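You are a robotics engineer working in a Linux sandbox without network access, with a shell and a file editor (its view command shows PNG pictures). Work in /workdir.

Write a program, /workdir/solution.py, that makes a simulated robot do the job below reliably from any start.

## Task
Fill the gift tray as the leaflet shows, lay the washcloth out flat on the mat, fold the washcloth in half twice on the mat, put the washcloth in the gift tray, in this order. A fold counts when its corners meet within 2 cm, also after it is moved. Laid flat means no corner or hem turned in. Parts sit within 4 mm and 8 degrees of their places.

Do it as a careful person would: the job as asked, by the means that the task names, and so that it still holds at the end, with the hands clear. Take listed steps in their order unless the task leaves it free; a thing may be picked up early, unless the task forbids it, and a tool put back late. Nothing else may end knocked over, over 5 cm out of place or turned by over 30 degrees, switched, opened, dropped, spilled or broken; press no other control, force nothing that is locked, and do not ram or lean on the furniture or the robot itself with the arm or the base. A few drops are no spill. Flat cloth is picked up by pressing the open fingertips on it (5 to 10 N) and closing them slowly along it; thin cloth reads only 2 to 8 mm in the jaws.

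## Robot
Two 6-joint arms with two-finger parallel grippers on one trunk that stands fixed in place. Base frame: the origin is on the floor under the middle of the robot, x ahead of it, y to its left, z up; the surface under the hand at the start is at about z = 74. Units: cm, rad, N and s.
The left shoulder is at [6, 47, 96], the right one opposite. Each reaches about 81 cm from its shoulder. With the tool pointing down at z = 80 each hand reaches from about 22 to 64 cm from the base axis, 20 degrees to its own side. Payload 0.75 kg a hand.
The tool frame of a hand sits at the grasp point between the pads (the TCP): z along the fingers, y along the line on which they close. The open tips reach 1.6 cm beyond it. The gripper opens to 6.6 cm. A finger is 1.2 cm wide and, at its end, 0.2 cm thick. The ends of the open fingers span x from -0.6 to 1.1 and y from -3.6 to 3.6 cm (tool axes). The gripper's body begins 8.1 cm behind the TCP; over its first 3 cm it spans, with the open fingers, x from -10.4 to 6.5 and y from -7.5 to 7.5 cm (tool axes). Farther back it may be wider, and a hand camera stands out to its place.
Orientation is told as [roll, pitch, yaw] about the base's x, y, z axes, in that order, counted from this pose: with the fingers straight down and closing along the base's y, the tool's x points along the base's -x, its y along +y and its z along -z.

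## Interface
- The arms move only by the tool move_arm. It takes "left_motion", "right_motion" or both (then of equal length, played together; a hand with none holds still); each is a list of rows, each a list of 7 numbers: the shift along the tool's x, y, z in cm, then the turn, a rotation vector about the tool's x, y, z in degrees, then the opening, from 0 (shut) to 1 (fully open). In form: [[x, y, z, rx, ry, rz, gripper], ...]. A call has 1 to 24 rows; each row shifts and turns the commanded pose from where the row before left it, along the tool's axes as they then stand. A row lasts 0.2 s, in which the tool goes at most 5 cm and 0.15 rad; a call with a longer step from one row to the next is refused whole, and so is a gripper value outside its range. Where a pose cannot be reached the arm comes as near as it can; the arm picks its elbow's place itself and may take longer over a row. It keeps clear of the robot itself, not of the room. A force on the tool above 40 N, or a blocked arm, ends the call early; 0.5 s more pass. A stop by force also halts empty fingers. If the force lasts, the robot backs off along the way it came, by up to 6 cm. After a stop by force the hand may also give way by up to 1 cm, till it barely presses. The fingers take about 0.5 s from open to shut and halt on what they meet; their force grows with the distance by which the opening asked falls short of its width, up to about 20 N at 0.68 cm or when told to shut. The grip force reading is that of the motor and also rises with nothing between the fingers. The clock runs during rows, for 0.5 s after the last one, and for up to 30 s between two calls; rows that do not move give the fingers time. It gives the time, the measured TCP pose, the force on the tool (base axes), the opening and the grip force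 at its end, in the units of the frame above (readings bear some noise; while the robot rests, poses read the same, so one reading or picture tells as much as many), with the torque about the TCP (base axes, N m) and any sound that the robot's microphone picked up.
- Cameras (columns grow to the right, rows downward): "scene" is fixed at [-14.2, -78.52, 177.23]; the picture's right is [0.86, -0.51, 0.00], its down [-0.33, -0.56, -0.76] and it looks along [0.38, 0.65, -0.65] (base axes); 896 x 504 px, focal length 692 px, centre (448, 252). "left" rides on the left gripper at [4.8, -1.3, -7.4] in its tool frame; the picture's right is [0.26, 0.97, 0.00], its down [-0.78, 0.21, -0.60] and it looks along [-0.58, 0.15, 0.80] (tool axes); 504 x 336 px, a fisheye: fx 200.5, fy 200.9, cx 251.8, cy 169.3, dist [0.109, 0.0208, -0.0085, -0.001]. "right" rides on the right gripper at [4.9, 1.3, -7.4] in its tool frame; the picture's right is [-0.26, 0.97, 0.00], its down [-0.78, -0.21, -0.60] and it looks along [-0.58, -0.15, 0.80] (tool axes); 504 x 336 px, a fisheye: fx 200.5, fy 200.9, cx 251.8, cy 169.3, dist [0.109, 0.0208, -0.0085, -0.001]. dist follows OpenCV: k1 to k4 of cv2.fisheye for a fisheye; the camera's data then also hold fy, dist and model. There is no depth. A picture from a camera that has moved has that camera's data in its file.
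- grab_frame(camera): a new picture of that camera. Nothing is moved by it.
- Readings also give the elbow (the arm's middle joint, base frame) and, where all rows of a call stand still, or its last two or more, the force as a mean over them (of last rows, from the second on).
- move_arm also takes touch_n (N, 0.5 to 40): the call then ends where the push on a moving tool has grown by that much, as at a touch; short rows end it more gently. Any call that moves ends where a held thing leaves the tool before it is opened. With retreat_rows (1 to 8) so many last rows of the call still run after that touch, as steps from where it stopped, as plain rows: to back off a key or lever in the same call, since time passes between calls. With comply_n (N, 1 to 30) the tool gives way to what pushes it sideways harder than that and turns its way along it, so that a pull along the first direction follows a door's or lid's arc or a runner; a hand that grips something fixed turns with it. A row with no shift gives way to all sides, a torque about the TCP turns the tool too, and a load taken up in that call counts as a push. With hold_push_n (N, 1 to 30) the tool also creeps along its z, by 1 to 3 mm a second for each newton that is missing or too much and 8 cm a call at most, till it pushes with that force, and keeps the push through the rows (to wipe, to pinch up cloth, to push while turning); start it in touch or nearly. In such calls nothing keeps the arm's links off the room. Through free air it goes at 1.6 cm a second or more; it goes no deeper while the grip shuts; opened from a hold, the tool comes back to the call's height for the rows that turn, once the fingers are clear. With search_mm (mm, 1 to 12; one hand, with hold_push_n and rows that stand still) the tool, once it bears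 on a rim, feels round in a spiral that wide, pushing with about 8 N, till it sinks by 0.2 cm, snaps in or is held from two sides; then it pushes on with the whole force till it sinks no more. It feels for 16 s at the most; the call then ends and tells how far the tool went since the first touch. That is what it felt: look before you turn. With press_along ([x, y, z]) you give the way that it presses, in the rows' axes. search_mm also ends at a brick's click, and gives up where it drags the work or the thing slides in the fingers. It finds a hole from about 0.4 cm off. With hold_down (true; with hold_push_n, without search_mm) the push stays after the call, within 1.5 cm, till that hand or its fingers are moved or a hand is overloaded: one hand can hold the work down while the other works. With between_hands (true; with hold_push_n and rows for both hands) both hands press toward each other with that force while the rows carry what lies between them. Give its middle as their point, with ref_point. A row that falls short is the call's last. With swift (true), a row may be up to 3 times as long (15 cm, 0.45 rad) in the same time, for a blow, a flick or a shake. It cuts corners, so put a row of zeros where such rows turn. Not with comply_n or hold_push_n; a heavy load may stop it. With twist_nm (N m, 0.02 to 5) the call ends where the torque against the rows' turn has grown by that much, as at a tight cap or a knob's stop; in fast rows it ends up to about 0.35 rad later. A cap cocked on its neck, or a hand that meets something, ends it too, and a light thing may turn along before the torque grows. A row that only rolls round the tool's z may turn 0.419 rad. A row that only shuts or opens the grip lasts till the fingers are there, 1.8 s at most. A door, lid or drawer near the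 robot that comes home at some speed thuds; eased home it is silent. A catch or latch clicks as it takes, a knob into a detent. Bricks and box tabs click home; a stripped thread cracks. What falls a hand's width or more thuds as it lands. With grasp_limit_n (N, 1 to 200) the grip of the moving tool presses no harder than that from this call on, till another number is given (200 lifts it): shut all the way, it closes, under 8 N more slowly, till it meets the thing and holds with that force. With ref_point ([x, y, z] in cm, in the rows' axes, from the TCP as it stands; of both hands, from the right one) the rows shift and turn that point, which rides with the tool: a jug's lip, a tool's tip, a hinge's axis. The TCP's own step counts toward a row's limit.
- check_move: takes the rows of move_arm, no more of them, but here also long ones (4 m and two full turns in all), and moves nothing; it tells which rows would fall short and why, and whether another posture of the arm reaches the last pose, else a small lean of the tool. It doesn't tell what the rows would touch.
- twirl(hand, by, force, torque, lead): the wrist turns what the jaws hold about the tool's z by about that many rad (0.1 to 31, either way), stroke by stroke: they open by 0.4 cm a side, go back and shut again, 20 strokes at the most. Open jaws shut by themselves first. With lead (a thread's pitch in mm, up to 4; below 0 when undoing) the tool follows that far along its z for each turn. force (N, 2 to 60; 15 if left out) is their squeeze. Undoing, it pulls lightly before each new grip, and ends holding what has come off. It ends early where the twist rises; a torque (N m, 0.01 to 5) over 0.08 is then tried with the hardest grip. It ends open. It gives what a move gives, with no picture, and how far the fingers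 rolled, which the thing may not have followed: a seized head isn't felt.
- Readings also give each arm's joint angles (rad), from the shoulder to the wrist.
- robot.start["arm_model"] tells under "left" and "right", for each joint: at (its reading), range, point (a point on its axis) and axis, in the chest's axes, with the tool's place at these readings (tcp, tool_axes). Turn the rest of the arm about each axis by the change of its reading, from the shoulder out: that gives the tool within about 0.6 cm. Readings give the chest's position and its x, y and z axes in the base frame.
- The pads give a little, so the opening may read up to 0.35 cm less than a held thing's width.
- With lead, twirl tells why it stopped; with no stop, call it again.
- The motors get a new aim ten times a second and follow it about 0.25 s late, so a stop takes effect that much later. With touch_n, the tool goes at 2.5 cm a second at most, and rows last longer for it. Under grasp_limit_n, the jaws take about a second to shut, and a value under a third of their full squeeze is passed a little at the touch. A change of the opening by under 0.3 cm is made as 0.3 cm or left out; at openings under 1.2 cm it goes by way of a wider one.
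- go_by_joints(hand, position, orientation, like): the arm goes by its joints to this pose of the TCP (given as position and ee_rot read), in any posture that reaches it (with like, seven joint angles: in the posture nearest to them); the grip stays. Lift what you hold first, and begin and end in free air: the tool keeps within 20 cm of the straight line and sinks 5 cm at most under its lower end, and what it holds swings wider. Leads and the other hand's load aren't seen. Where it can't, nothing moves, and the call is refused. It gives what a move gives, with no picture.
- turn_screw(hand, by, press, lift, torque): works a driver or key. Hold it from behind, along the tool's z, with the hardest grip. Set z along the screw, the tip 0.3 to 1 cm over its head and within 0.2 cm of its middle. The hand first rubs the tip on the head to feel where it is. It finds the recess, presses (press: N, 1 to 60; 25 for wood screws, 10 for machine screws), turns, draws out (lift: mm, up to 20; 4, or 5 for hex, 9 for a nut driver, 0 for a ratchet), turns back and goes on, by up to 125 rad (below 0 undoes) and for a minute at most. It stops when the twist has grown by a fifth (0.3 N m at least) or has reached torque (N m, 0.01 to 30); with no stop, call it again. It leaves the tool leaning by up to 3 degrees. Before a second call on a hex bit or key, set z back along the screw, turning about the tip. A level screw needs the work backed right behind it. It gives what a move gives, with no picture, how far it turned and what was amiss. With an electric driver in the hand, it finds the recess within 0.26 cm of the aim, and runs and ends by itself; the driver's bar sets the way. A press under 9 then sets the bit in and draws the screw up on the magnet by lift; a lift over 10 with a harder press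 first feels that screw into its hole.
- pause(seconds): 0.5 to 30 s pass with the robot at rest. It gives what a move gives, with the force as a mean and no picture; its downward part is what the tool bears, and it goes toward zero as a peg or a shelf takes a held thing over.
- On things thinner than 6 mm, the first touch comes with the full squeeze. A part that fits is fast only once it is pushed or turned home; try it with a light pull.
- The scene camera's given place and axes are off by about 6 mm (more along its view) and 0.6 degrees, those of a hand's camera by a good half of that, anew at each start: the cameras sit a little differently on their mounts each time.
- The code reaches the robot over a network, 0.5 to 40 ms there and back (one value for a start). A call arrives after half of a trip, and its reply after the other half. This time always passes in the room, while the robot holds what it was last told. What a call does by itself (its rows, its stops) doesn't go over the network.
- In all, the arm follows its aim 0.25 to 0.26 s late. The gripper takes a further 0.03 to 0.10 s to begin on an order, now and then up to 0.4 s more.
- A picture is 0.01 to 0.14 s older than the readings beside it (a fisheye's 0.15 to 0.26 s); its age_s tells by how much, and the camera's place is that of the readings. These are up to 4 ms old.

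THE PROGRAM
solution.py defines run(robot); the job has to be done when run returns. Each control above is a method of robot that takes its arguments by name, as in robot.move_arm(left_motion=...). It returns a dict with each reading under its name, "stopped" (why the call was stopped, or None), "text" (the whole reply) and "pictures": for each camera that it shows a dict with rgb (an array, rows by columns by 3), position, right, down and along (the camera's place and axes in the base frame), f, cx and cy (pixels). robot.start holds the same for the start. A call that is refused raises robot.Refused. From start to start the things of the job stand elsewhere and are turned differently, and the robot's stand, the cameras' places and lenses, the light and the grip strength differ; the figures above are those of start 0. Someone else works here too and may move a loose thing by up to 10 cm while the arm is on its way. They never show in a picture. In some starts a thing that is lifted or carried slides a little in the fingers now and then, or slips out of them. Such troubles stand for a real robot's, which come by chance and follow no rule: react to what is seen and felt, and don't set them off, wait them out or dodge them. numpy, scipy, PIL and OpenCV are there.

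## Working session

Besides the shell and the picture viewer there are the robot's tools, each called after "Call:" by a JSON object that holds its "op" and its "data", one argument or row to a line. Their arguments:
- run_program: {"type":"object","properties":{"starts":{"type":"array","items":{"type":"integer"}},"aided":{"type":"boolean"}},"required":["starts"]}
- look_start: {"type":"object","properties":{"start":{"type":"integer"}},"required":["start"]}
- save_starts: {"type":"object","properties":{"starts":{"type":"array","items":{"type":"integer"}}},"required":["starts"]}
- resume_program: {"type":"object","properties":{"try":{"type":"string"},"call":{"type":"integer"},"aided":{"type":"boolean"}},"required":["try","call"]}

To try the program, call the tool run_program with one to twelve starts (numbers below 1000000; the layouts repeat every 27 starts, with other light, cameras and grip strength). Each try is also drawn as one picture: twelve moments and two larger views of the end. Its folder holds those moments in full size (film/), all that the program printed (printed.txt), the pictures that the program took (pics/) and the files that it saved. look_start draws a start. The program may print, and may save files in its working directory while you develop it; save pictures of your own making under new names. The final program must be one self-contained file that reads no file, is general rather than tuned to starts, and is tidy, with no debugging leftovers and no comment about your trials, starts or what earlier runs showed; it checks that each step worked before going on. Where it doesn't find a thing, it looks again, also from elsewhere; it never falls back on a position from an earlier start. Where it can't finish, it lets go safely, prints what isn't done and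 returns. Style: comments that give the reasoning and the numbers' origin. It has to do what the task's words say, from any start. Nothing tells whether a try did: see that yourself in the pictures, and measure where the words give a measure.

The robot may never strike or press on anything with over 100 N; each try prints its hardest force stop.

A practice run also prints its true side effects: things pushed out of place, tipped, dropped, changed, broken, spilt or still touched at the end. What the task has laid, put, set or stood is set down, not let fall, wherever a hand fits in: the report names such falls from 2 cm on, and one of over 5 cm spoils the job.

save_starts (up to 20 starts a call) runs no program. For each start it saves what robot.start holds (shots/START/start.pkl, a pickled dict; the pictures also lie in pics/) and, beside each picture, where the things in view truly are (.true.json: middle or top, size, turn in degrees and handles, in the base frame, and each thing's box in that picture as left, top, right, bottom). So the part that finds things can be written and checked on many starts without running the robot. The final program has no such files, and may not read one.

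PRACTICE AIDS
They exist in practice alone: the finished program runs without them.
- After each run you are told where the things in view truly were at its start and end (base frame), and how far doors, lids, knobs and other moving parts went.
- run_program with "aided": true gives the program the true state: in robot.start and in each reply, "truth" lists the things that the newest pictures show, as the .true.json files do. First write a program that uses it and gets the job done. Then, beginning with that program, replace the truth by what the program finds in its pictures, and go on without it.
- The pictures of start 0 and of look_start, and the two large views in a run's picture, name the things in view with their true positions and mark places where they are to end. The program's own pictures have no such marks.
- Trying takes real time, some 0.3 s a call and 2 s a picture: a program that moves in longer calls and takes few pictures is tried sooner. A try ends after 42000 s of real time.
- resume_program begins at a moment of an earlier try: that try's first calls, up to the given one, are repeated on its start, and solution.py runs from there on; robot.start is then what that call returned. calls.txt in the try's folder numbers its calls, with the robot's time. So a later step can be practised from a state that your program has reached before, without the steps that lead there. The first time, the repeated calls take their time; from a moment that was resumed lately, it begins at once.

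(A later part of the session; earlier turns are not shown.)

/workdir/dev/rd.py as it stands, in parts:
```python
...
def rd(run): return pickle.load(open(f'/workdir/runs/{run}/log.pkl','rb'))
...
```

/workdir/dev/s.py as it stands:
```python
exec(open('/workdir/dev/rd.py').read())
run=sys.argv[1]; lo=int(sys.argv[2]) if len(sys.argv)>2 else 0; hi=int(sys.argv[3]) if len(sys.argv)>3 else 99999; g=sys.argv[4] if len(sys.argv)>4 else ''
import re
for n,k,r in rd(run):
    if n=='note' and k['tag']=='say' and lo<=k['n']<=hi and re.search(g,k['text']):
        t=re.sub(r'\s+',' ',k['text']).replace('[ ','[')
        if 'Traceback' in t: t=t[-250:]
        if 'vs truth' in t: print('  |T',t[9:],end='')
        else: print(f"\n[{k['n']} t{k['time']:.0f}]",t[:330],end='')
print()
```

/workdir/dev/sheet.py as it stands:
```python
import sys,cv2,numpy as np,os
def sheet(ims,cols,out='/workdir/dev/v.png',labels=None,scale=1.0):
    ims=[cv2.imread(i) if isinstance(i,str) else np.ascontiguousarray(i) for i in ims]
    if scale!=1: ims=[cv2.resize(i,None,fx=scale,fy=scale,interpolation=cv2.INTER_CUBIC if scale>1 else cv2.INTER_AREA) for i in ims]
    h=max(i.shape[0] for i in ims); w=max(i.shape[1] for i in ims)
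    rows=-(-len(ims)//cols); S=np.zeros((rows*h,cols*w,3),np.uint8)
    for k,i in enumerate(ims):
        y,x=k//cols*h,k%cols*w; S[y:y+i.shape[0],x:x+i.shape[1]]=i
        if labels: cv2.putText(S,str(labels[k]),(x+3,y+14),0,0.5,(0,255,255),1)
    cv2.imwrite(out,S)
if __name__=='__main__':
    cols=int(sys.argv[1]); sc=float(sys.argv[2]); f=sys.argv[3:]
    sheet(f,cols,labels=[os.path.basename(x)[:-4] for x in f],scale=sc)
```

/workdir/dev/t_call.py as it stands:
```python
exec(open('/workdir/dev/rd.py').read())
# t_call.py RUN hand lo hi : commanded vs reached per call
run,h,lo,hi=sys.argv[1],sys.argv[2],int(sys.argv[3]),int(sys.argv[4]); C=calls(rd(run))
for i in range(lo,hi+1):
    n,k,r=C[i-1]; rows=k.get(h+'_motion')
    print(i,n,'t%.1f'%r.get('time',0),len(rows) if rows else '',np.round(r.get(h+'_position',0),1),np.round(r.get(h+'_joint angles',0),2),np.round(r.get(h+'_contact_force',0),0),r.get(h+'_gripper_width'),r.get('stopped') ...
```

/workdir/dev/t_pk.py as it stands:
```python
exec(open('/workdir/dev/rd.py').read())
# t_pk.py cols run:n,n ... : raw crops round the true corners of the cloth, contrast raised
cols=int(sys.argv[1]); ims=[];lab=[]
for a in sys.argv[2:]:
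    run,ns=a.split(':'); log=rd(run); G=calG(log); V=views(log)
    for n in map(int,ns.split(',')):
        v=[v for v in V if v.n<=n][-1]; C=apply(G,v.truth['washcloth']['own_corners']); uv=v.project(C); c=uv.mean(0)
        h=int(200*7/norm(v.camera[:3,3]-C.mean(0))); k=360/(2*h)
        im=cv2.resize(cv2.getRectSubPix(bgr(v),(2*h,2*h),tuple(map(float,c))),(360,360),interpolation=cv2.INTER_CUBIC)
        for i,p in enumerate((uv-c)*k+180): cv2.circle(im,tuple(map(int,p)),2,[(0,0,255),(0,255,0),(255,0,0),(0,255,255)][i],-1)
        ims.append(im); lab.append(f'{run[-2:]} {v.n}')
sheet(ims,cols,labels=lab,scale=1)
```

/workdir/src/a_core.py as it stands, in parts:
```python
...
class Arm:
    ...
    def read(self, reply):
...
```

Call:
{"op": "run_program", "data": {
  "starts": [162,163,165,167,169,170,171,174,184],
  "aided": true
}}

```text
start 162: the program ran to its end; ended at 556 s after 398 calls; force stops 0; side effects: none; picture: runs/017_start162/film.png
truly, at the start (base frame, cm): gift tray middle [37.8, -21.3, 75.3], turned -111.0 degrees; wooden insert middle [23.1, 39.9, 75.5], turned -87.0 degrees; lavender candle middle [29.2, -22.8, 77.1], turned -111.0 degrees; bath salts bottle middle [39.9, -17.3, 78.2], turned -111.0 degrees; lip balm middle [36.6, -25.7, 77.8], turned -111.0 degrees; honey soap middle [32.2, -14.9, 77.1], turned -103.0 degrees; gift card middle [31.6, 41.1, 78.3], turned -108.0 degrees; washcloth middle [54.1, 40.4, 76.0], its own corners [[51.6, 42.2, 74.3], [49.6, 26.5, 74.5], [63.5, 39.9, 74.3], [60.9, 49.1, 74.3]], 35% lying open; mat top [39.4, 9.0, 74.2], turned -90.0 degrees; gift tray top [34.7, -20.1, 74.6], turned -111.0 degrees; card rest middle [31.6, 41.1, 75.3], turned -108.0 degrees;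 leaflet middle [69.9, 15.6, 87.3], turned -83.0 degrees
truly, at the end (base frame, cm): gift tray middle [35.8, -30.1, 75.2], turned -115.0 degrees; wooden insert middle [45.2, -34.3, 76.0], turned -115.0 degrees; lavender candle middle [48.3, -27.8, 78.4], turned -115.0 degrees; bath salts bottle middle [43.3, -38.5, 79.5], turned -115.0 degrees; lip balm middle [41.8, -41.8, 79.1], turned -115.0 degrees; honey soap middle [44.7, -32.8, 78.3], turned -113.0 degrees; gift card middle [47.2, -33.9, 79.4], turned -115.0 degrees; washcloth middle [38.1, 6.3, 75.4], its own corners [[33.9, 15.5, 74.9], [33.1, 14.6, 75.8], [31.0, 12.0, 74.5], [32.9, 15.1, 74.5]], 28% lying open; mat top [39.4, 9.0, 74.2], turned -90.0 degrees; gift tray top [32.8, -28.7, 74.5], turned -115.0 degrees; leaflet middle [69.9, 15.6, 87.3], turned -83.0 degrees; card rest middle [31.5, 41.1, 75.3], turned -108.0 degrees
EXC ValueError('zero-size array to reduction operation minimum which has no identity')
sim 556.3 real 3053 cpu 26

start 163: the program ran to its end; ended at 753 s after 512 calls; force stops 0; side effects: none; picture: runs/017_start163/film.png
truly, at the start (base frame, cm): gift tray middle [40.1, -38.2, 75.2], turned -88.0 degrees; wooden insert middle [28.0, 31.2, 75.5], turned -89.0 degrees; lavender candle middle [32.7, -43.0, 77.0], turned -88.0 degrees; bath salts bottle middle [40.4, -33.7, 78.1], turned -88.0 degrees; lip balm middle [40.7, -42.7, 77.7], turned -88.0 degrees; honey soap middle [32.4, -34.5, 76.9], turned -80.0 degrees; gift card middle [38.0, 21.9, 78.3], turned -63.0 degrees; washcloth middle [50.0, 19.1, 76.3], its own corners [[49.1, 20.4, 74.3], [41.5, 13.3, 74.4], [58.6, 16.4, 74.6], [59.7, 24.2, 74.3]], 28% lying open; mat top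 [44.4, -6.0, 74.2], turned -90.0 degrees; gift tray top [36.8, -38.3, 74.5], turned -88.0 degrees; card rest middle [38.0, 21.9, 75.3], turned -63.0 degrees
truly, at the end (base frame, cm): gift tray middle [42.4, -43.7, 75.2], turned -88.0 degrees; wooden insert middle [28.0, 31.2, 75.5], turned -89.0 degrees; lavender candle middle [35.1, -48.4, 77.0], turned -88.0 degrees; bath salts bottle middle [42.8, -39.2, 78.1], turned -88.0 degrees; lip balm middle [43.1, -48.1, 77.7], turned -88.0 degrees; honey soap middle [34.8, -39.9, 76.9], turned -80.0 degrees; gift card middle [38.0, 21.9, 78.3], turned -63.0 degrees; washcloth middle [50.3, 1.4, 74.8], its own corners [[34.7, -7.7, 74.5], [44.8, 19.8, 74.3], [48.9, 11.4, 74.5], [57.8, -14.1, 75.3]], 67% lying open; mat top [44.4, -6.0, 74.2], turned -90.0 degrees; gift tray top [39.1, -43.8, 74.5], turned -88.0 degrees; card rest middle [38.0, 21.9, 75.3], turned -63.0 degrees; leaflet middle [79.8, -5.9, 87.3], turned -76.0 degrees
sim 752.6 real 6331 cpu 25

start 165: the program ran to its end; ended at 712 s after 534 calls; force stops 0; side effects: none; picture: runs/017_start165/film.png
truly, at the start (base frame, cm): gift tray middle [38.8, -28.6, 75.3], turned -154.0 degrees; wooden insert middle [25.4, 30.3, 75.5], turned -87.0 degrees; lavender candle middle [31.5, -23.9, 77.2], turned -154.0 degrees; bath salts bottle middle [43.1, -27.1, 78.2], turned -154.0 degrees; lip balm middle [35.0, -31.1, 77.8], turned -154.0 degrees; honey soap middle [39.1, -20.1, 77.1], turned -146.0 degrees; gift card middle [34.7, 33.5, 78.3], turned -125.0 degrees; washcloth middle [44.3, 29.6, 76.3], its own corners [[43.4, 30.3, 74.2], [37.9, 20.5, 74.5], [51.1, 32.6, 74.9], [52.9, 37.0, 74.3]], 25% lying open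; mat top [39.4, -1.0, 74.2], turned -90.0 degrees; gift tray top [37.4, -25.6, 74.7], turned -154.0 degrees; card rest middle [34.7, 33.5, 75.3], turned -125.0 degrees
truly, at the end (base frame, cm): gift tray middle [36.6, -44.3, 75.2], turned -156.0 degrees; wooden insert middle [40.7, -53.6, 76.0], turned -156.0 degrees; lavender candle middle [47.4, -50.7, 78.4], turned -156.0 degrees; bath salts bottle middle [36.6, -55.5, 79.5], turned -157.0 degrees; lip balm middle [33.2, -56.8, 79.1], turned -158.0 degrees; honey soap middle [41.4, -52.2, 78.3], turned -155.0 degrees; gift card middle [42.5, -54.6, 79.4], turned -156.0 degrees; washcloth middle [36.4, 6.2, 75.4], its own corners [[27.5, 9.1, 74.9], [30.8, 14.6, 75.8], [29.5, 14.1, 75.1], [29.9, 13.9, 74.5]], 29% lying open; mat top [39.4, -1.0, 74.2], turned -90.0 degrees; gift tray top [35.3, -41.3, 74.5], turned -156.0 degrees; card rest middle [34.7, 33.2, 75.3], turned -124.0 degrees; leaflet middle [74.4, -8.6, 87.3], turned -76.0 degrees
EXC ValueError('zero-size array to reduction operation minimum which has no identity')
sim 711.6 real 4059 cpu 32

start 167: the program ran to its end; ended at 769 s after 533 calls; force stops 0; side effects: none; picture: runs/017_start167/film.png
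truly, at the start (base frame, cm): gift tray middle [45.0, -24.3, 75.3], turned 85.0 degrees; wooden insert middle [28.3, 20.5, 75.7], turned -87.0 degrees; lavender candle middle [52.8, -20.4, 77.2], turned 85.0 degrees; bath salts bottle middle [44.1, -28.8, 78.2], turned 85.0 degrees; lip balm middle [44.8, -19.8, 77.9], turned 85.0 degrees; honey soap middle [52.1, -28.9, 77.0], turned 93.0 degrees; gift card middle [34.2, 39.7, 78.3], turned -63.0 degrees; washcloth middle [56.4, 35.9, 76.1], its own corners [[53.7, 37.7, 74.3], [51.7, 24.9, 75.1], [66.8, 32.1, 74.3], [63.4, 43.7, 74.3]], 33% lying open; mat top [39.4, -1.0, 74.2], turned -90.0 degrees; gift tray top [48.2, -24.5, 74.6], turned 85.0 degrees; card rest middle [34.2, 39.7, 75.3], turned -63.0 degrees; leaflet middle [72.8, -3.0, 87.3], turned -92.0 degrees
truly, at the end (base frame, cm): gift tray middle [44.6, -39.2, 75.2], turned 86.0 degrees; wooden insert middle [28.3, 20.5, 75.7], turned -87.0 degrees; lavender candle middle [52.4, -35.4, 77.0], turned 85.0 degrees; bath salts bottle middle [43.7, -43.7, 78.1], turned 85.0 degrees; lip balm middle [44.4, -34.7, 77.7], turned 85.0 degrees; honey soap middle [51.7, -43.8, 76.9], turned 93.0 degrees; gift card middle [34.2, 39.7, 78.3], turned -63.0 degrees; washcloth middle [37.1, 0.0, 74.9], its own corners [[29.8, -14.4, 74.5], [31.9, 14.0, 77.0], [31.5, 13.9, 78.4], [31.0, -14.3, 75.9]], 49% lying open; mat top [39.4, -1.0, 74.2], turned -90.0 degrees; gift tray top [47.9, -39.5, 74.5], turned 86.0 degrees; leaflet middle [72.8, -3.0, 87.3], turned -92.0 degrees
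sim 769.0 real 6516 cpu 36

start 169: the program ran to its end; ended at 814 s after 545 calls; force stops 0; side effects: none; picture: runs/017_start169/film.png
truly, at the start (base frame, cm): gift tray middle [44.0, -43.5, 75.4], turned -1.0 degrees; wooden insert middle [24.0, 8.3, 75.5], turned -84.0 degrees; lavender candle middle [48.4, -51.1, 77.1], turned -1.0 degrees; bath salts bottle middle [39.6, -43.0, 78.3], turned -1.0 degrees; lip balm middle [48.6, -43.1, 77.9], turned -1.0 degrees; honey soap middle [39.9, -50.9, 77.0], turned 7.0 degrees; gift card middle [35.6, 15.7, 78.3], turned -111.0 degrees; washcloth middle [48.3, 18.1, 76.1], its own corners [[45.8, 19.3, 74.3], [45.1, 6.4, 75.4], [58.5, 16.5, 74.3], [54.4, 26.9, 74.3]], 32% lying open; mat top [39.4, -21.0, 74.2], turned -90.0 degrees; gift tray top [44.0, -46.8, 74.6], turned -1.0 degrees; card rest middle [35.6, 15.7, 75.3], turned -111.0 degrees; leaflet middle [71.9, -18.5, 87.3], turned -92.0 degrees
truly, at the end (base frame, cm): gift tray middle [43.9, -59.0, 75.2], turned -1.0 degrees; wooden insert middle [24.0, 8.3, 75.5], turned -84.0 degrees; lavender candle middle [48.3, -66.6, 77.0], turned -1.0 degrees; bath salts bottle middle [39.4, -58.5, 78.1], turned -1.0 degrees; honey soap middle [39.8, -66.5, 76.9], turned 7.0 degrees; washcloth middle [37.5, -27.6, 75.5], its own corners [[30.1, -20.9, 76.9], [30.0, -22.4, 74.9], [32.1, -18.7, 75.2], [32.7, -19.9, 75.6]], 27% lying open; mat top [39.4, -21.0, 74.2], turned -90.0 degrees; leaflet middle [71.9, -18.5, 87.3], turned -92.0 degrees
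sim 813.8 real 6558 cpu 25

start 170: the program ran to its end; ended at 759 s after 537 calls; force stops 0; side effects: none; picture: runs/017_start170/film.png
truly, at the start (base frame, cm): gift tray middle [47.2, -35.2, 75.4], turned 30.0 degrees; wooden insert middle [29.8, 11.8, 75.6], turned 118.0 degrees; lavender candle middle [54.9, -39.5, 77.1], turned 30.0 degrees; bath salts bottle middle [43.1, -37.1, 78.2], turned 30.0 degrees; lip balm middle [50.9, -32.6, 77.9], turned 30.0 degrees; honey soap middle [47.5, -43.7, 77.0], turned 38.0 degrees; gift card middle [31.7, 29.1, 78.3], turned -120.0 degrees; washcloth middle [51.5, 18.5, 76.4], its own corners [[50.0, 19.6, 74.2], [45.7, 8.0, 74.9], [60.7, 17.5, 74.6], [59.5, 25.7, 74.3]], 29% lying open; mat top [39.4, -11.0, 74.2], turned -90.0 degrees; gift tray top [48.9, -38.1, 74.6], turned 30.0 degrees; card rest middle [31.7, 29.1, 75.3], turned -120.0 degrees
truly, at the end (base frame, cm): gift tray middle [47.0, -52.6, 75.2], turned 31.0 degrees; wooden insert middle [29.9, 11.9, 75.6], turned 119.0 degrees; lavender candle middle [54.8, -56.7, 77.0], turned 31.0 degrees; bath salts bottle middle [42.9, -54.6, 78.1], turned 31.0 degrees; lip balm middle [50.7, -49.9, 77.7], turned 31.0 degrees; honey soap middle [47.5, -61.1, 76.9], turned 39.0 degrees; gift card middle [31.7, 29.1, 78.3], turned -120.0 degrees; washcloth middle [40.4, -8.3, 74.7], its own corners [[55.0, -22.5, 75.5], [54.7, 6.3, 75.5], [27.7, 6.2, 75.1], [25.6, -23.0, 74.5]], 98% lying open; mat top [39.4, -11.0, 74.2], turned -90.0 degrees; gift tray top [48.7, -55.4, 74.5], turned 31.0 degrees; leaflet middle [75.9, -7.0, 87.3], turned -89.0 degrees; card rest middle [31.7, 29.1, 75.3], turned -120.0 degrees; ribbon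 reel middle [83.9, 32.0, 76.0], turned 180.0 degrees
sim 759.5 real 6249 cpu 36

start 171: the program ran to its end; ended at 764 s after 555 calls; force stops 0; side effects: none; picture: runs/017_start171/film.png
truly, at the start (base frame, cm): gift tray middle [44.5, -37.8, 75.3], turned 150.0 degrees; wooden insert middle [27.3, 10.1, 75.7], turned 105.0 degrees; lavender candle middle [44.3, -29.1, 77.2], turned 150.0 degrees; bath salts bottle middle [48.2, -40.5, 78.2], turned 150.0 degrees; lip balm middle [40.4, -36.1, 77.9], turned 150.0 degrees; honey soap middle [51.7, -33.3, 77.1], turned 158.0 degrees; gift card middle [38.1, 29.2, 78.3], turned -110.0 degrees; washcloth middle [55.4, 18.0, 76.1], its own corners [[53.1, 20.1, 74.3], [47.9, 8.7, 74.7], [64.6, 12.8, 74.3], [64.3, 24.3, 74.3]], 33% lying open; mat top [39.4, -11.0, 74.2], turned -90.0 degrees; gift tray top [46.2, -35.0, 74.7], turned 150.0 degrees; leaflet middle [74.3, -22.3, 87.3], turned -87.0 degrees; card rest middle [38.1, 29.2, 75.3], turned -110.0 degrees
truly, at the end (base frame, cm): gift tray middle [44.1, -54.9, 75.2], turned 151.0 degrees; wooden insert middle [27.3, 10.1, 75.7], turned 105.0 degrees; lavender candle middle [43.8, -46.1, 77.0], turned 151.0 degrees; bath salts bottle middle [47.8, -57.4, 78.1], turned 151.0 degrees; lip balm middle [40.0, -53.1, 77.7], turned 151.0 degrees; honey soap middle [51.3, -50.2, 76.9], turned 159.0 degrees; washcloth middle [41.0, -7.8, 74.8], its own corners [[55.1, 6.2, 75.5], [26.5, 5.4, 77.5], [26.5, -22.4, 75.2], [55.6, -22.4, 75.4]], 98% lying open; mat top [39.4, -11.0, 74.2], turned -90.0 degrees; leaflet middle [74.3, -22.3, 87.3], turned -87.0 degrees; card rest middle [38.1, 29.2, 75.3], turned -110.0 degrees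; ribbon reel middle [83.9, 32.0, 76.0], turned 180.0 degrees
sim 763.9 real 6598 cpu 42

start 174: the program ran to its end; ended at 754 s after 520 calls; force stops 0; side effects: none; picture: runs/017_start174/film.png
truly, at the start (base frame, cm): gift tray middle [55.2, -41.1, 75.3], turned -123.0 degrees; wooden insert middle [33.6, 21.5, 75.5], turned -79.0 degrees; lavender candle middle [46.5, -40.8, 77.1], turned -123.0 degrees; bath salts bottle middle [58.1, -37.6, 78.2], turned -123.0 degrees; lip balm middle [53.2, -45.1, 77.8], turned -123.0 degrees; honey soap middle [51.1, -33.6, 77.1], turned -115.0 degrees; gift card middle [48.5, 23.5, 78.3], turned -118.0 degrees; washcloth middle [57.8, 19.9, 76.1], its own corners [[55.2, 22.7, 74.3], [49.9, 10.4, 75.4], [66.5, 14.9, 74.3], [67.0, 24.9, 74.3]], 33% lying open; mat top [49.4, -11.0, 74.2], turned -90.0 degrees; gift tray top [52.5, -39.3, 74.6], turned -123.0 degrees; card rest middle [48.5, 23.5, 75.3], turned -118.0 degrees
truly, at the end (base frame, cm): gift tray middle [47.7, -50.1, 75.2], turned -123.0 degrees; wooden insert middle [33.5, 21.7, 75.5], turned -79.0 degrees; lavender candle middle [39.0, -49.7, 77.0], turned -123.0 degrees; bath salts bottle middle [50.6, -46.5, 78.1], turned -123.0 degrees; lip balm middle [45.7, -54.1, 77.7], turned -123.0 degrees; honey soap middle [43.6, -42.6, 76.9], turned -115.0 degrees; gift card middle [48.5, 23.5, 78.3], turned -118.0 degrees; washcloth middle [46.6, -7.9, 74.7], its own corners [[60.6, -21.6, 74.9], [34.5, -23.1, 74.5], [32.7, 6.2, 74.7], [58.2, 6.4, 76.2]], 90% lying open; mat top [49.4, -11.0, 74.2], turned -90.0 degrees; gift tray top [45.0, -48.3, 74.5], turned -123.0 degrees; card rest middle [48.5, 23.5, 75.3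], turned -118.0 degrees; leaflet middle [85.4, -7.6, 87.3], turned -91.0 degrees
sim 754.3 real 6494 cpu 26

start 184: the program ran to its end; ended at 148 s after 112 calls; force stops 0; side effects: gift cloth is still touched; picture: runs/017_start184/film.png
truly, at the start (base frame, cm): gift tray middle [45.4, -45.3, 75.2], turned 171.0 degrees; wooden insert middle [24.1, 19.0, 75.5], turned -98.0 degrees; lavender candle middle [42.1, -37.2, 77.0], turned 171.0 degrees; bath salts bottle middle [49.8, -46.4, 78.1], turned 171.0 degrees; lip balm middle [40.9, -45.1, 77.7], turned 171.0 degrees; honey soap middle [50.5, -38.4, 76.9], turned 179.0 degrees; gift card middle [38.4, 29.6, 78.3], turned -99.0 degrees; washcloth middle [52.1, 24.0, 76.1], its own corners [[49.9, 25.4, 74.3], [51.6, 12.6, 74.7], [62.1, 22.8, 74.3], [57.6, 33.9, 74.3]], 31% lying open; mat top [39.4, -11.0, 74.2], turned -90.0 degrees; gift tray top [45.9, -42.0, 74.5], turned 171.0 degrees; card rest middle [38.4, 29.6, 75.3], turned -99.0 degrees
truly, at the end (base frame, cm): gift tray middle [45.1, -48.8, 75.2], turned 172.0 degrees; wooden insert middle [24.1, 19.0, 75.5], turned -98.0 degrees; lavender candle middle [41.7, -40.7, 77.0], turned 172.0 degrees; bath salts bottle middle [49.5, -49.9, 78.1], turned 172.0 degrees; lip balm middle [40.6, -48.5, 77.7], turned 172.0 degrees; honey soap middle [50.2, -41.8, 76.9], turned 180.0 degrees; gift card middle [38.4, 29.6, 78.3], turned -99.0 degrees; washcloth middle [45.4, -10.1, 75.0], its own corners [[55.6, 4.9, 75.2], [28.1, -1.6, 74.5], [41.8, -6.7, 74.5], [47.9, -21.5, 77.6]], 64% lying open; mat top [39.4, -11.0, 74.2], turned -90.0 degrees; gift tray top [45.6, -45.5, 74.5], turned 172.0 degrees; card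 rest middle [38.4, 29.6, 75.3], turned -99.0 degrees; leaflet middle [76.1, -18.2, 87.3], turned -81.0 degrees; ribbon reel middle [83.9, 32.0, 76.0], turned 180.0 degrees
EXC Lost('the left hand cannot reach [54.  5. 87.]')
sim 147.7 real 1058 cpu 13
```

```bash
cd /workdir
for s in 162 165 163 167 169; do echo == $s; python3 dev/s.py 017_start$s 0 9999 'TRUTH (seen|FLAT)|LOST|^FOLD|^CARRY|^MISS|UNFOLD|Trace|STOP' | sed -E 's/\[\[.*//; s/TRUTH //; s/ sides.*//; s/(gaps \[)[^]]* ([0-9.]+) ?\]/gap \2/' | awk '{sub(/^\[[0-9]+ /,"["); printf "%s ",substr($0,1,150)}'; echo; done
```

```text
== 162
== 165
== 163
 [t64] seen 0.28  [t106] seen 0.54  [t143] seen 0.94  [t183] seen 1.0  [t183] FLAT 1.0  [t215] seen 0.51  [t215] FOLD1 gap 1.62 [t246] FOLD2 gap 3.4 [t297] CARRY gap 8.3 [t317] UNFOLD [t345] seen 0.6  [t384] seen 0.99  [t384] FLAT 0.99  [t410] seen 0.49  [t410] FOLD1 gap 1.9 [t440] FOLD2 gap 3.62 [t489] CARRY gap 4.94 [t508] UNFOLD [t537] seen 0.5  [t571] seen 0.93  [t609] seen 1.0  [t609] FLAT 1.0  [t634] seen 0.51  [t634] FOLD1 gap 0.81 [t665] FOLD2 gap 5.17 [t686] UNFOLD [t720] seen 0.38  
== 167
 [t67] seen 0.33  [t99] seen 0.53  [t135] seen 0.75  [t175] seen 1.0  [t220] seen 0.96  [t227] LOST the cloth's tip is out of reach [t236] seen 0.96  [t279] seen 0.98  [t323] seen 0.97  [t364] seen 0.94  [t407] seen 0.98  [t449] seen 0.97  [t492] seen 0.98  [t505] LOST the left hand missed the cloth [t514] seen 0.96  [t547] seen 0.97  [t591] seen 0.99  [t604] LOST the left hand missed the cloth [t617] seen 0.98  [t650] STOP stopped in row 22 (right hand): the held thing left the tool; the commanded pose is now the measured one [t650] LOST a hand was stopped on its way [t660] seen 0.97  [t667] LOST the cloth's tip is out of reach [t671] seen 0.97  [t705] seen 0.99  [t746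] seen 0.97  [t746] FLAT 0.97  
== 169
 [t66] seen 0.32  [t111] seen 0.56  [t152] seen 1.0  [t152] FLAT 1.0  [t182] seen 0.51  [t182] FOLD1 gap 1. [t213] FOLD2 gap 3.3 [t255] CARRY gap 3.67 [t296] CARRY gap 3.71 [t325] CARRY gap 4.12 [t353] CARRY gap 4.11 [t394] CARRY gap 5.02 [t394] UNFOLD [t423] seen 0.71  [t458] seen 0.77  [t498] seen 1.0  [t498] FLAT 1.0  [t524] seen 0.5  [t524] FOLD1 gap 1.12 [t556] FOLD2 gap 3.36 [t598] CARRY gap 3.31 [t644] CARRY gap 3.22 [t672] CARRY gap 2.86 [t699] CARRY gap 3.55 [t741] CARRY gap 4.13 [t774] CARRY gap 3.55 [t801] CARRY gap 4.3 [t801] UNFOLD [t810] LOST the right hand missed the cloth 
```

```bash
cd /workdir; for s in 170 171 174 184; do echo == $s; python3 dev/s.py 017_start$s 0 9999 'TRUTH (seen|FLAT)|LOST|^FOLD|^CARRY|^MISS|UNFOLD|Trace|STOP' | sed -E 's/\[\[.*//; s/TRUTH //; s/ sides.*//; s/(gaps \[)[^]]* ([0-9.]+) ?\]/gap \2/' | awk '{sub(/^\[[0-9]+ /,"["); printf "%s ",substr($0,1,150)}'; echo; done
```

```text
== 170
 [t65] seen 0.29  [t97] seen 0.43  [t134] seen 0.72  [t173] seen 0.98  [t214] seen 0.97  [t254] seen 0.98  [t295] seen 0.99  [t336] seen 0.94  [t365] seen 0.61  [t408] seen 0.98  [t414] LOST the cloth's tip is out of reach [t424] seen 0.98  [t464] seen 0.96  [t503] seen 0.98  [t539] seen 0.98  [t545] LOST the cloth's tip is out of reach [t551] seen 0.98  [t579] STOP stopped in row 22 (left hand): the held thing left the tool; the commanded pose is now the measured one [t579] LOST a hand was stopped on its way [t590] seen 0.99  [t631] seen 0.97  [t671] seen 0.98  [t712] seen 0.98  [t718] LOST the cloth's tip is out of reach [t728] seen 0.98  
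== 171
 [t64] seen 0.33  [t103] seen 0.52  [t137] seen 0.56  [t176] seen 0.98  [t216] seen 0.98  [t255] seen 0.97  [t295] seen 0.99  [t334] seen 0.99  [t373] seen 0.98  [t412] seen 0.99  [t451] seen 0.98  [t491] seen 0.99  [t534] seen 0.98  [t574] seen 0.97  [t613] seen 0.99  [t652] seen 0.98  [t691] seen 0.99  [t732] seen 0.99  
== 174
 [t72] seen 0.33  [t104] seen 0.45  [t140] seen 0.85  [t179] seen 1.0  [t179] FLAT 1.0  [t203] seen 0.51  [t203] FOLD1 gap 1.17 [t238] FOLD2 gap 2.83 [t283] CARRY gap 3.2 [t331] CARRY gap 5.85 [t331] UNFOLD [t361] seen 0.46  [t394] seen 0.53  [t432] seen 1.0  [t457] seen 0.94  [t495] seen 1.0  [t495] FLAT 1.0  [t522] seen 0.51  [t522] FOLD1 gap 1.36 [t552] FOLD2 gap 3.28 [t593] CARRY gap 4.02 [t634] CARRY gap 5.56 [t634] UNFOLD [t662] seen 0.6  [t696] seen 0.75  [t735] seen 1.0  
== 184
 [t68] seen 0.31  [t99] seen 0.55  [t136] seen 0.62  [t146] LOST the left hand cannot reach [52. 5. 79.] [t148] ^^^^^^^^^^^^^^^^^^^^^^^^^^^^^^^ for arm in arms}, 12) ^^^^^^^^^^^^^^^^^^^^^ File "solution.py", line 383, in move_both raise Lost(f"the {arm.na 
```

```bash
cd /workdir; cat > dev/t_f2.py <<'E'
exec(open('/workdir/dev/rd.py').read())
# corners in layer order (bottom: outer lead, inner lead, inner trail, outer trail) relative to the hand, for each fold 2
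f=lambda P:' '.join('(%4.1f %5.1f %5.1f)'%tuple(p) for p in P)
for run in sys.argv[1:]:
    S=[k for n,k,r in rd(run) if n=='note' and k['tag']=='state']
    for i,s in enumerate(S):
        if s['name']=='FLAT': flat=s['C']
        if s['name']=='fold1':
            top=flat[:,0]<flat[:,0].mean(); lead=s['C'][:,1]<s['C'][:,1].mean()
            order=[np.flatnonzero((top==t)&(lead==l))[0] for t,l in ((1,1),(0,1),(0,0),(1,0))]
            print('==',run[-3:],s['n'],'fold1 top-bottom',(s['C'][order[0]]-s['C'][order[1]]).round(1),(s['C'][order[3]]-s['C'][order[2]]).round(1),'flat z',(flat[order,2]-74.5).round(1))
            for t in S[i+1:]:
                if 'tips' in t: tip=list(t['tips'].values())[0]
                if 'tip' in t: tip=t['tip']
                if t['name'] in ('pinched','lay0','lay1','before release','fold2'): print('  %-8s'%t['name'][:8],f(t['C'][order]-tip),'h %.1f'%(tip[2]-74.2),t.get('w',''),t.get('var',''))
                if t['name'] in ('fold2','seen'): break
E
python3 dev/t_f2.py 017_start{162,165,163,169,174}
```

```text
== 162 383 fold1 top-bottom [ 1.2 -1.   0.5] [-0.8 -1.1  0. ] flat z [0.  0.8 0.7 0. ]
  pinched  (-6.3 -14.2   0.4) (-7.6 -13.3  -0.2) (-6.4  13.4  -0.2) (-7.3  12.4  -0.1) h 0.5 [0.75] 
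  lay0     (-5.4  -2.5 -13.8) (-3.8  -2.7 -15.2) (-3.0  -1.0 -15.2) (-3.7   1.8 -13.8) h 15.5  
  lay1     (-6.2   5.1  -9.9) (-4.6   8.5  -9.9) (-3.7   9.2  -9.6) (-4.3   8.5  -8.9) h 10.2  
  before r (-6.3  11.5  -1.2) (-4.4  14.6  -1.2) (-3.5  15.0  -0.8) (-4.2  14.1   0.1) h 1.5 [0.7] 
== 165 519 fold1 top-bottom [-1.   0.9  0.3] [1.8 0.9 0.9] flat z [0.  0.6 0.  0.4]
  pinched  (-7.2 -12.5   0.2) (-6.4 -13.6  -0.2) (-8.0  12.6  -0.1) (-6.2  13.5   0.8) h 0.5 [0.84] 
  lay0     (-8.4  -2.7 -11.0) (-6.8  -0.5 -14.0) (-7.1  -0.1 -13.7) (-5.6   2.3 -13.5) h 15.5  
  lay1     (-8.8   1.7  -9.9) (-6.9   7.2 -10.1) (-7.4   7.5  -9.6) (-6.1   8.5  -8.7) h 10.2  
  before r (-9.0   8.6  -0.8) (-6.6  13.3  -1.2) (-7.0  13.5  -0.6) (-5.6  14.1   0.1) h 1.5 [0.82] 
== 163 158 fold1 top-bottom [-0.3 -0.5  0.3] [-1.5 -0.6  0.2] flat z [0.  0.7 0.3 0. ]
  pinched  (-7.2 -13.8   0.0) (-6.9 -13.3  -0.3) (-5.7  13.6  -0.3) (-7.2  13.0  -0.2) h 0.6 [0.98] 
  lay0     (-4.4  -2.7 -14.5) (-4.6  -1.4 -14.5) (-4.9  -0.6 -14.5) (-5.5   4.5 -13.2) h 14.8  
  lay1     (-4.3   6.3  -9.8) (-4.5   7.9  -9.8) (-5.0   8.9  -9.7) (-8.0   7.3  -9.5) h 10.1  
  before r (-4.6  12.0  -1.4) (-4.9  13.6  -1.4) (-5.2  14.0  -0.9) (-7.9  12.2  -1.0) h 1.7 [0.78] 
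  fold2    (-4.7  12.2  -1.4) (-4.9  13.7  -1.4) (-5.3  14.2  -0.9) (-8.0  12.3  -1.0) h 1.7  (5, 1.0, 14, 0)
== 163 287 fold1 top-bottom [ 0.4 -1.   0.6] [-1.8 -0.6  0.3] flat z [0.  0.1 0.7 0.5]
  pinched  (-6.5 -14.2   0.4) (-6.9 -13.2  -0.2) (-6.6  13.3  -0.2) (-8.3  12.4   0.6) h 0.5 [0.77] 
  lay0     (-6.2  -1.0 -14.2) (-5.8  -0.3 -14.3) (-5.4   1.3 -14.1) (-7.9   4.5 -11.1) h 15.2  
  lay1     (-7.7   6.1  -9.6) (-7.3   7.2  -9.5) (-7.0   8.4  -9.2) (-9.8   5.8  -8.4) h 9.9  
  before r (-7.9  11.4  -1.3) (-7.5  12.6  -1.1) (-7.0  13.6  -0.5) (-9.9  11.2  -0.1) h 1.6 [0.74] 
  fold2    (-8.0  11.7  -1.3) (-7.6  12.8  -1.1) (-7.1  13.8  -0.5) (-10.0  11.5  -0.3) h 1.6  (5, 1.0, 14, 0)
== 163 439 fold1 top-bottom [-0.6  0.   0.5] [-0.8  0.1  0.3] flat z [0.  1.4 0.  0. ]
  pinched  (-7.3 -13.6   0.3) (-6.7 -13.6  -0.2) (-5.3  13.8  -0.2) (-5.7  13.6   0.2) h 0.5 [0.85] 
  lay0     (-5.7  -4.8 -13.2) (-5.1  -1.2 -14.4) (-4.3  -0.6 -14.5) (-3.7   0.6 -13.8) h 14.8  
  lay1     (-8.3   4.2  -9.8) (-6.5   7.2  -9.5) (-5.7   9.0  -9.8) (-5.2   9.5  -9.5) h 10.1  
  before r (-8.3  10.4  -1.3) (-6.3  12.9  -1.1) (-5.3  14.2  -1.2) (-4.8  14.1  -0.4) h 1.6 [0.78] 
  fold2    (-8.3  10.8  -1.3) (-6.2  13.3  -1.1) (-5.3  14.6  -1.2) (-4.8  14.6  -0.5) h 1.6  (5, 1.0, 14, 0)
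== 169 128 fold1 top-bottom [-1.   0.1  0.1] [-0.7  0.4  0.8] flat z [0.  0.4 0.3 0.2]
  pinched  (-6.9 -12.8  -0.0) (-5.9 -12.9  -0.1) (-6.2  12.4  -0.1) (-6.9  12.8   0.7) h 0.4 [0.84] 
  lay0     (-5.4  -2.4 -13.0) (-3.8  -1.2 -14.0) (-4.5  -0.8 -13.3) (-5.4   3.0 -13.1) h 14.5  
  lay1     (-5.9   5.0  -9.0) (-4.3   7.8  -9.0) (-5.1   7.6  -8.6) (-6.0   9.3  -8.2) h 9.3  
  before r (-6.0  10.7  -1.3) (-4.2  13.3  -1.1) (-4.9  12.9  -0.7) (-5.5  13.8   0.2) h 1.6 [0.81] 
  fold2    (-6.1  11.2  -1.3) (-4.2  13.9  -1.1) (-5.0  13.5  -0.7) (-5.8  14.1   0.1) h 1.6  (6.4, 1.0, 14, 0)
== 169 359 fold1 top-bottom [-1.1  0.2  0.3] [-0.7  0.3  1.1] flat z [0.  0.8 0.  0.7]
  pinched  (-7.3 -12.4   0.2) (-6.2 -12.7  -0.1) (-6.9  12.1   0.1) (-7.4  12.2   1.5) h 0.4 [1.32] 
  lay0     (-7.3  -2.3 -12.1) (-6.4  -0.1 -13.0) (-6.8   0.9 -12.0) (-5.9   5.2 -10.9) h 14.4  
  lay1     (-8.0   4.6  -8.7) (-6.2   7.4  -8.8) (-7.0   7.4  -8.2) (-8.4   7.5  -7.1) h 9.1  
  before r (-7.8   9.8  -1.2) (-5.8  12.5  -1.1) (-6.5  12.2  -0.5) (-8.0  12.1   0.8) h 1.7 [1.21] 
  fold2    (-7.8  10.2  -1.2) (-5.8  12.9  -1.2) (-6.6  12.6  -0.5) (-8.1  12.5   0.6) h 1.7  (6.4, 1.0, 14, 0)
== 174 148 fold1 top-bottom [ 1.1 -0.4  0.6] [-0.9 -0.4  0.2] flat z [0.2 0.1 0.6 0. ]
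  pinched  (-6.8 -13.4   0.5) (-7.8 -13.0  -0.1) (-7.5  13.0  -0.3) (-8.4  12.6   0.0) h 0.6 [0.67] 
  lay0     (-3.8  -1.3 -14.5) (-4.7  -0.8 -15.0) (-4.8   0.7 -14.7) (-7.1   4.3 -12.3) h 15.6  
  lay1     (-4.6   6.5 -10.2) (-5.2   8.0 -10.2) (-5.3   8.5  -9.8) (-8.1   7.1 -10.0) h 10.5  
  before r (-4.6  12.5  -1.6) (-5.3  14.0  -1.6) (-5.3  14.3  -1.0) (-7.5  13.0  -1.2) h 1.9 [0.46] 
  fold2    (-4.7  13.0  -1.6) (-5.3  14.4  -1.6) (-5.2  14.8  -1.1) (-7.5  13.5  -1.2) h 1.9  (4, 1.0, 14, 0)
== 174 358 fold1 top-bottom [ 1.2 -0.4  0.5] [ 1.3 -0.4  0.6] flat z [0.  1.2 0.3 0. ]
  pinched  (-6.8 -13.3   0.2) (-8.0 -13.0  -0.3) (-8.0  13.1  -0.3) (-6.7  12.7   0.3) h 0.6 [0.69] 
  lay0     (-7.8  -0.5 -12.2) (-7.7   1.0 -13.5) (-8.7   1.6 -13.0) (-7.4   2.0 -12.2) h 15.4  
  lay1     (-9.1   2.6 -10.1) (-8.8   5.8 -10.3) (-9.8   5.9 -10.0) (-8.7   6.0  -9.2) h 10.6  
  before r (-9.7   8.8  -1.4) (-9.0  11.8  -1.4) (-10.0  12.0  -1.0) (-8.9  11.9  -0.2) h 1.7 [0.64] 
  fold2    (-9.8   9.0  -1.4) (-9.2  12.1  -1.4) (-10.1  12.2  -1.0) (-9.0  12.1  -0.2) h 1.7  (4, 1.0, 14, 0)
```

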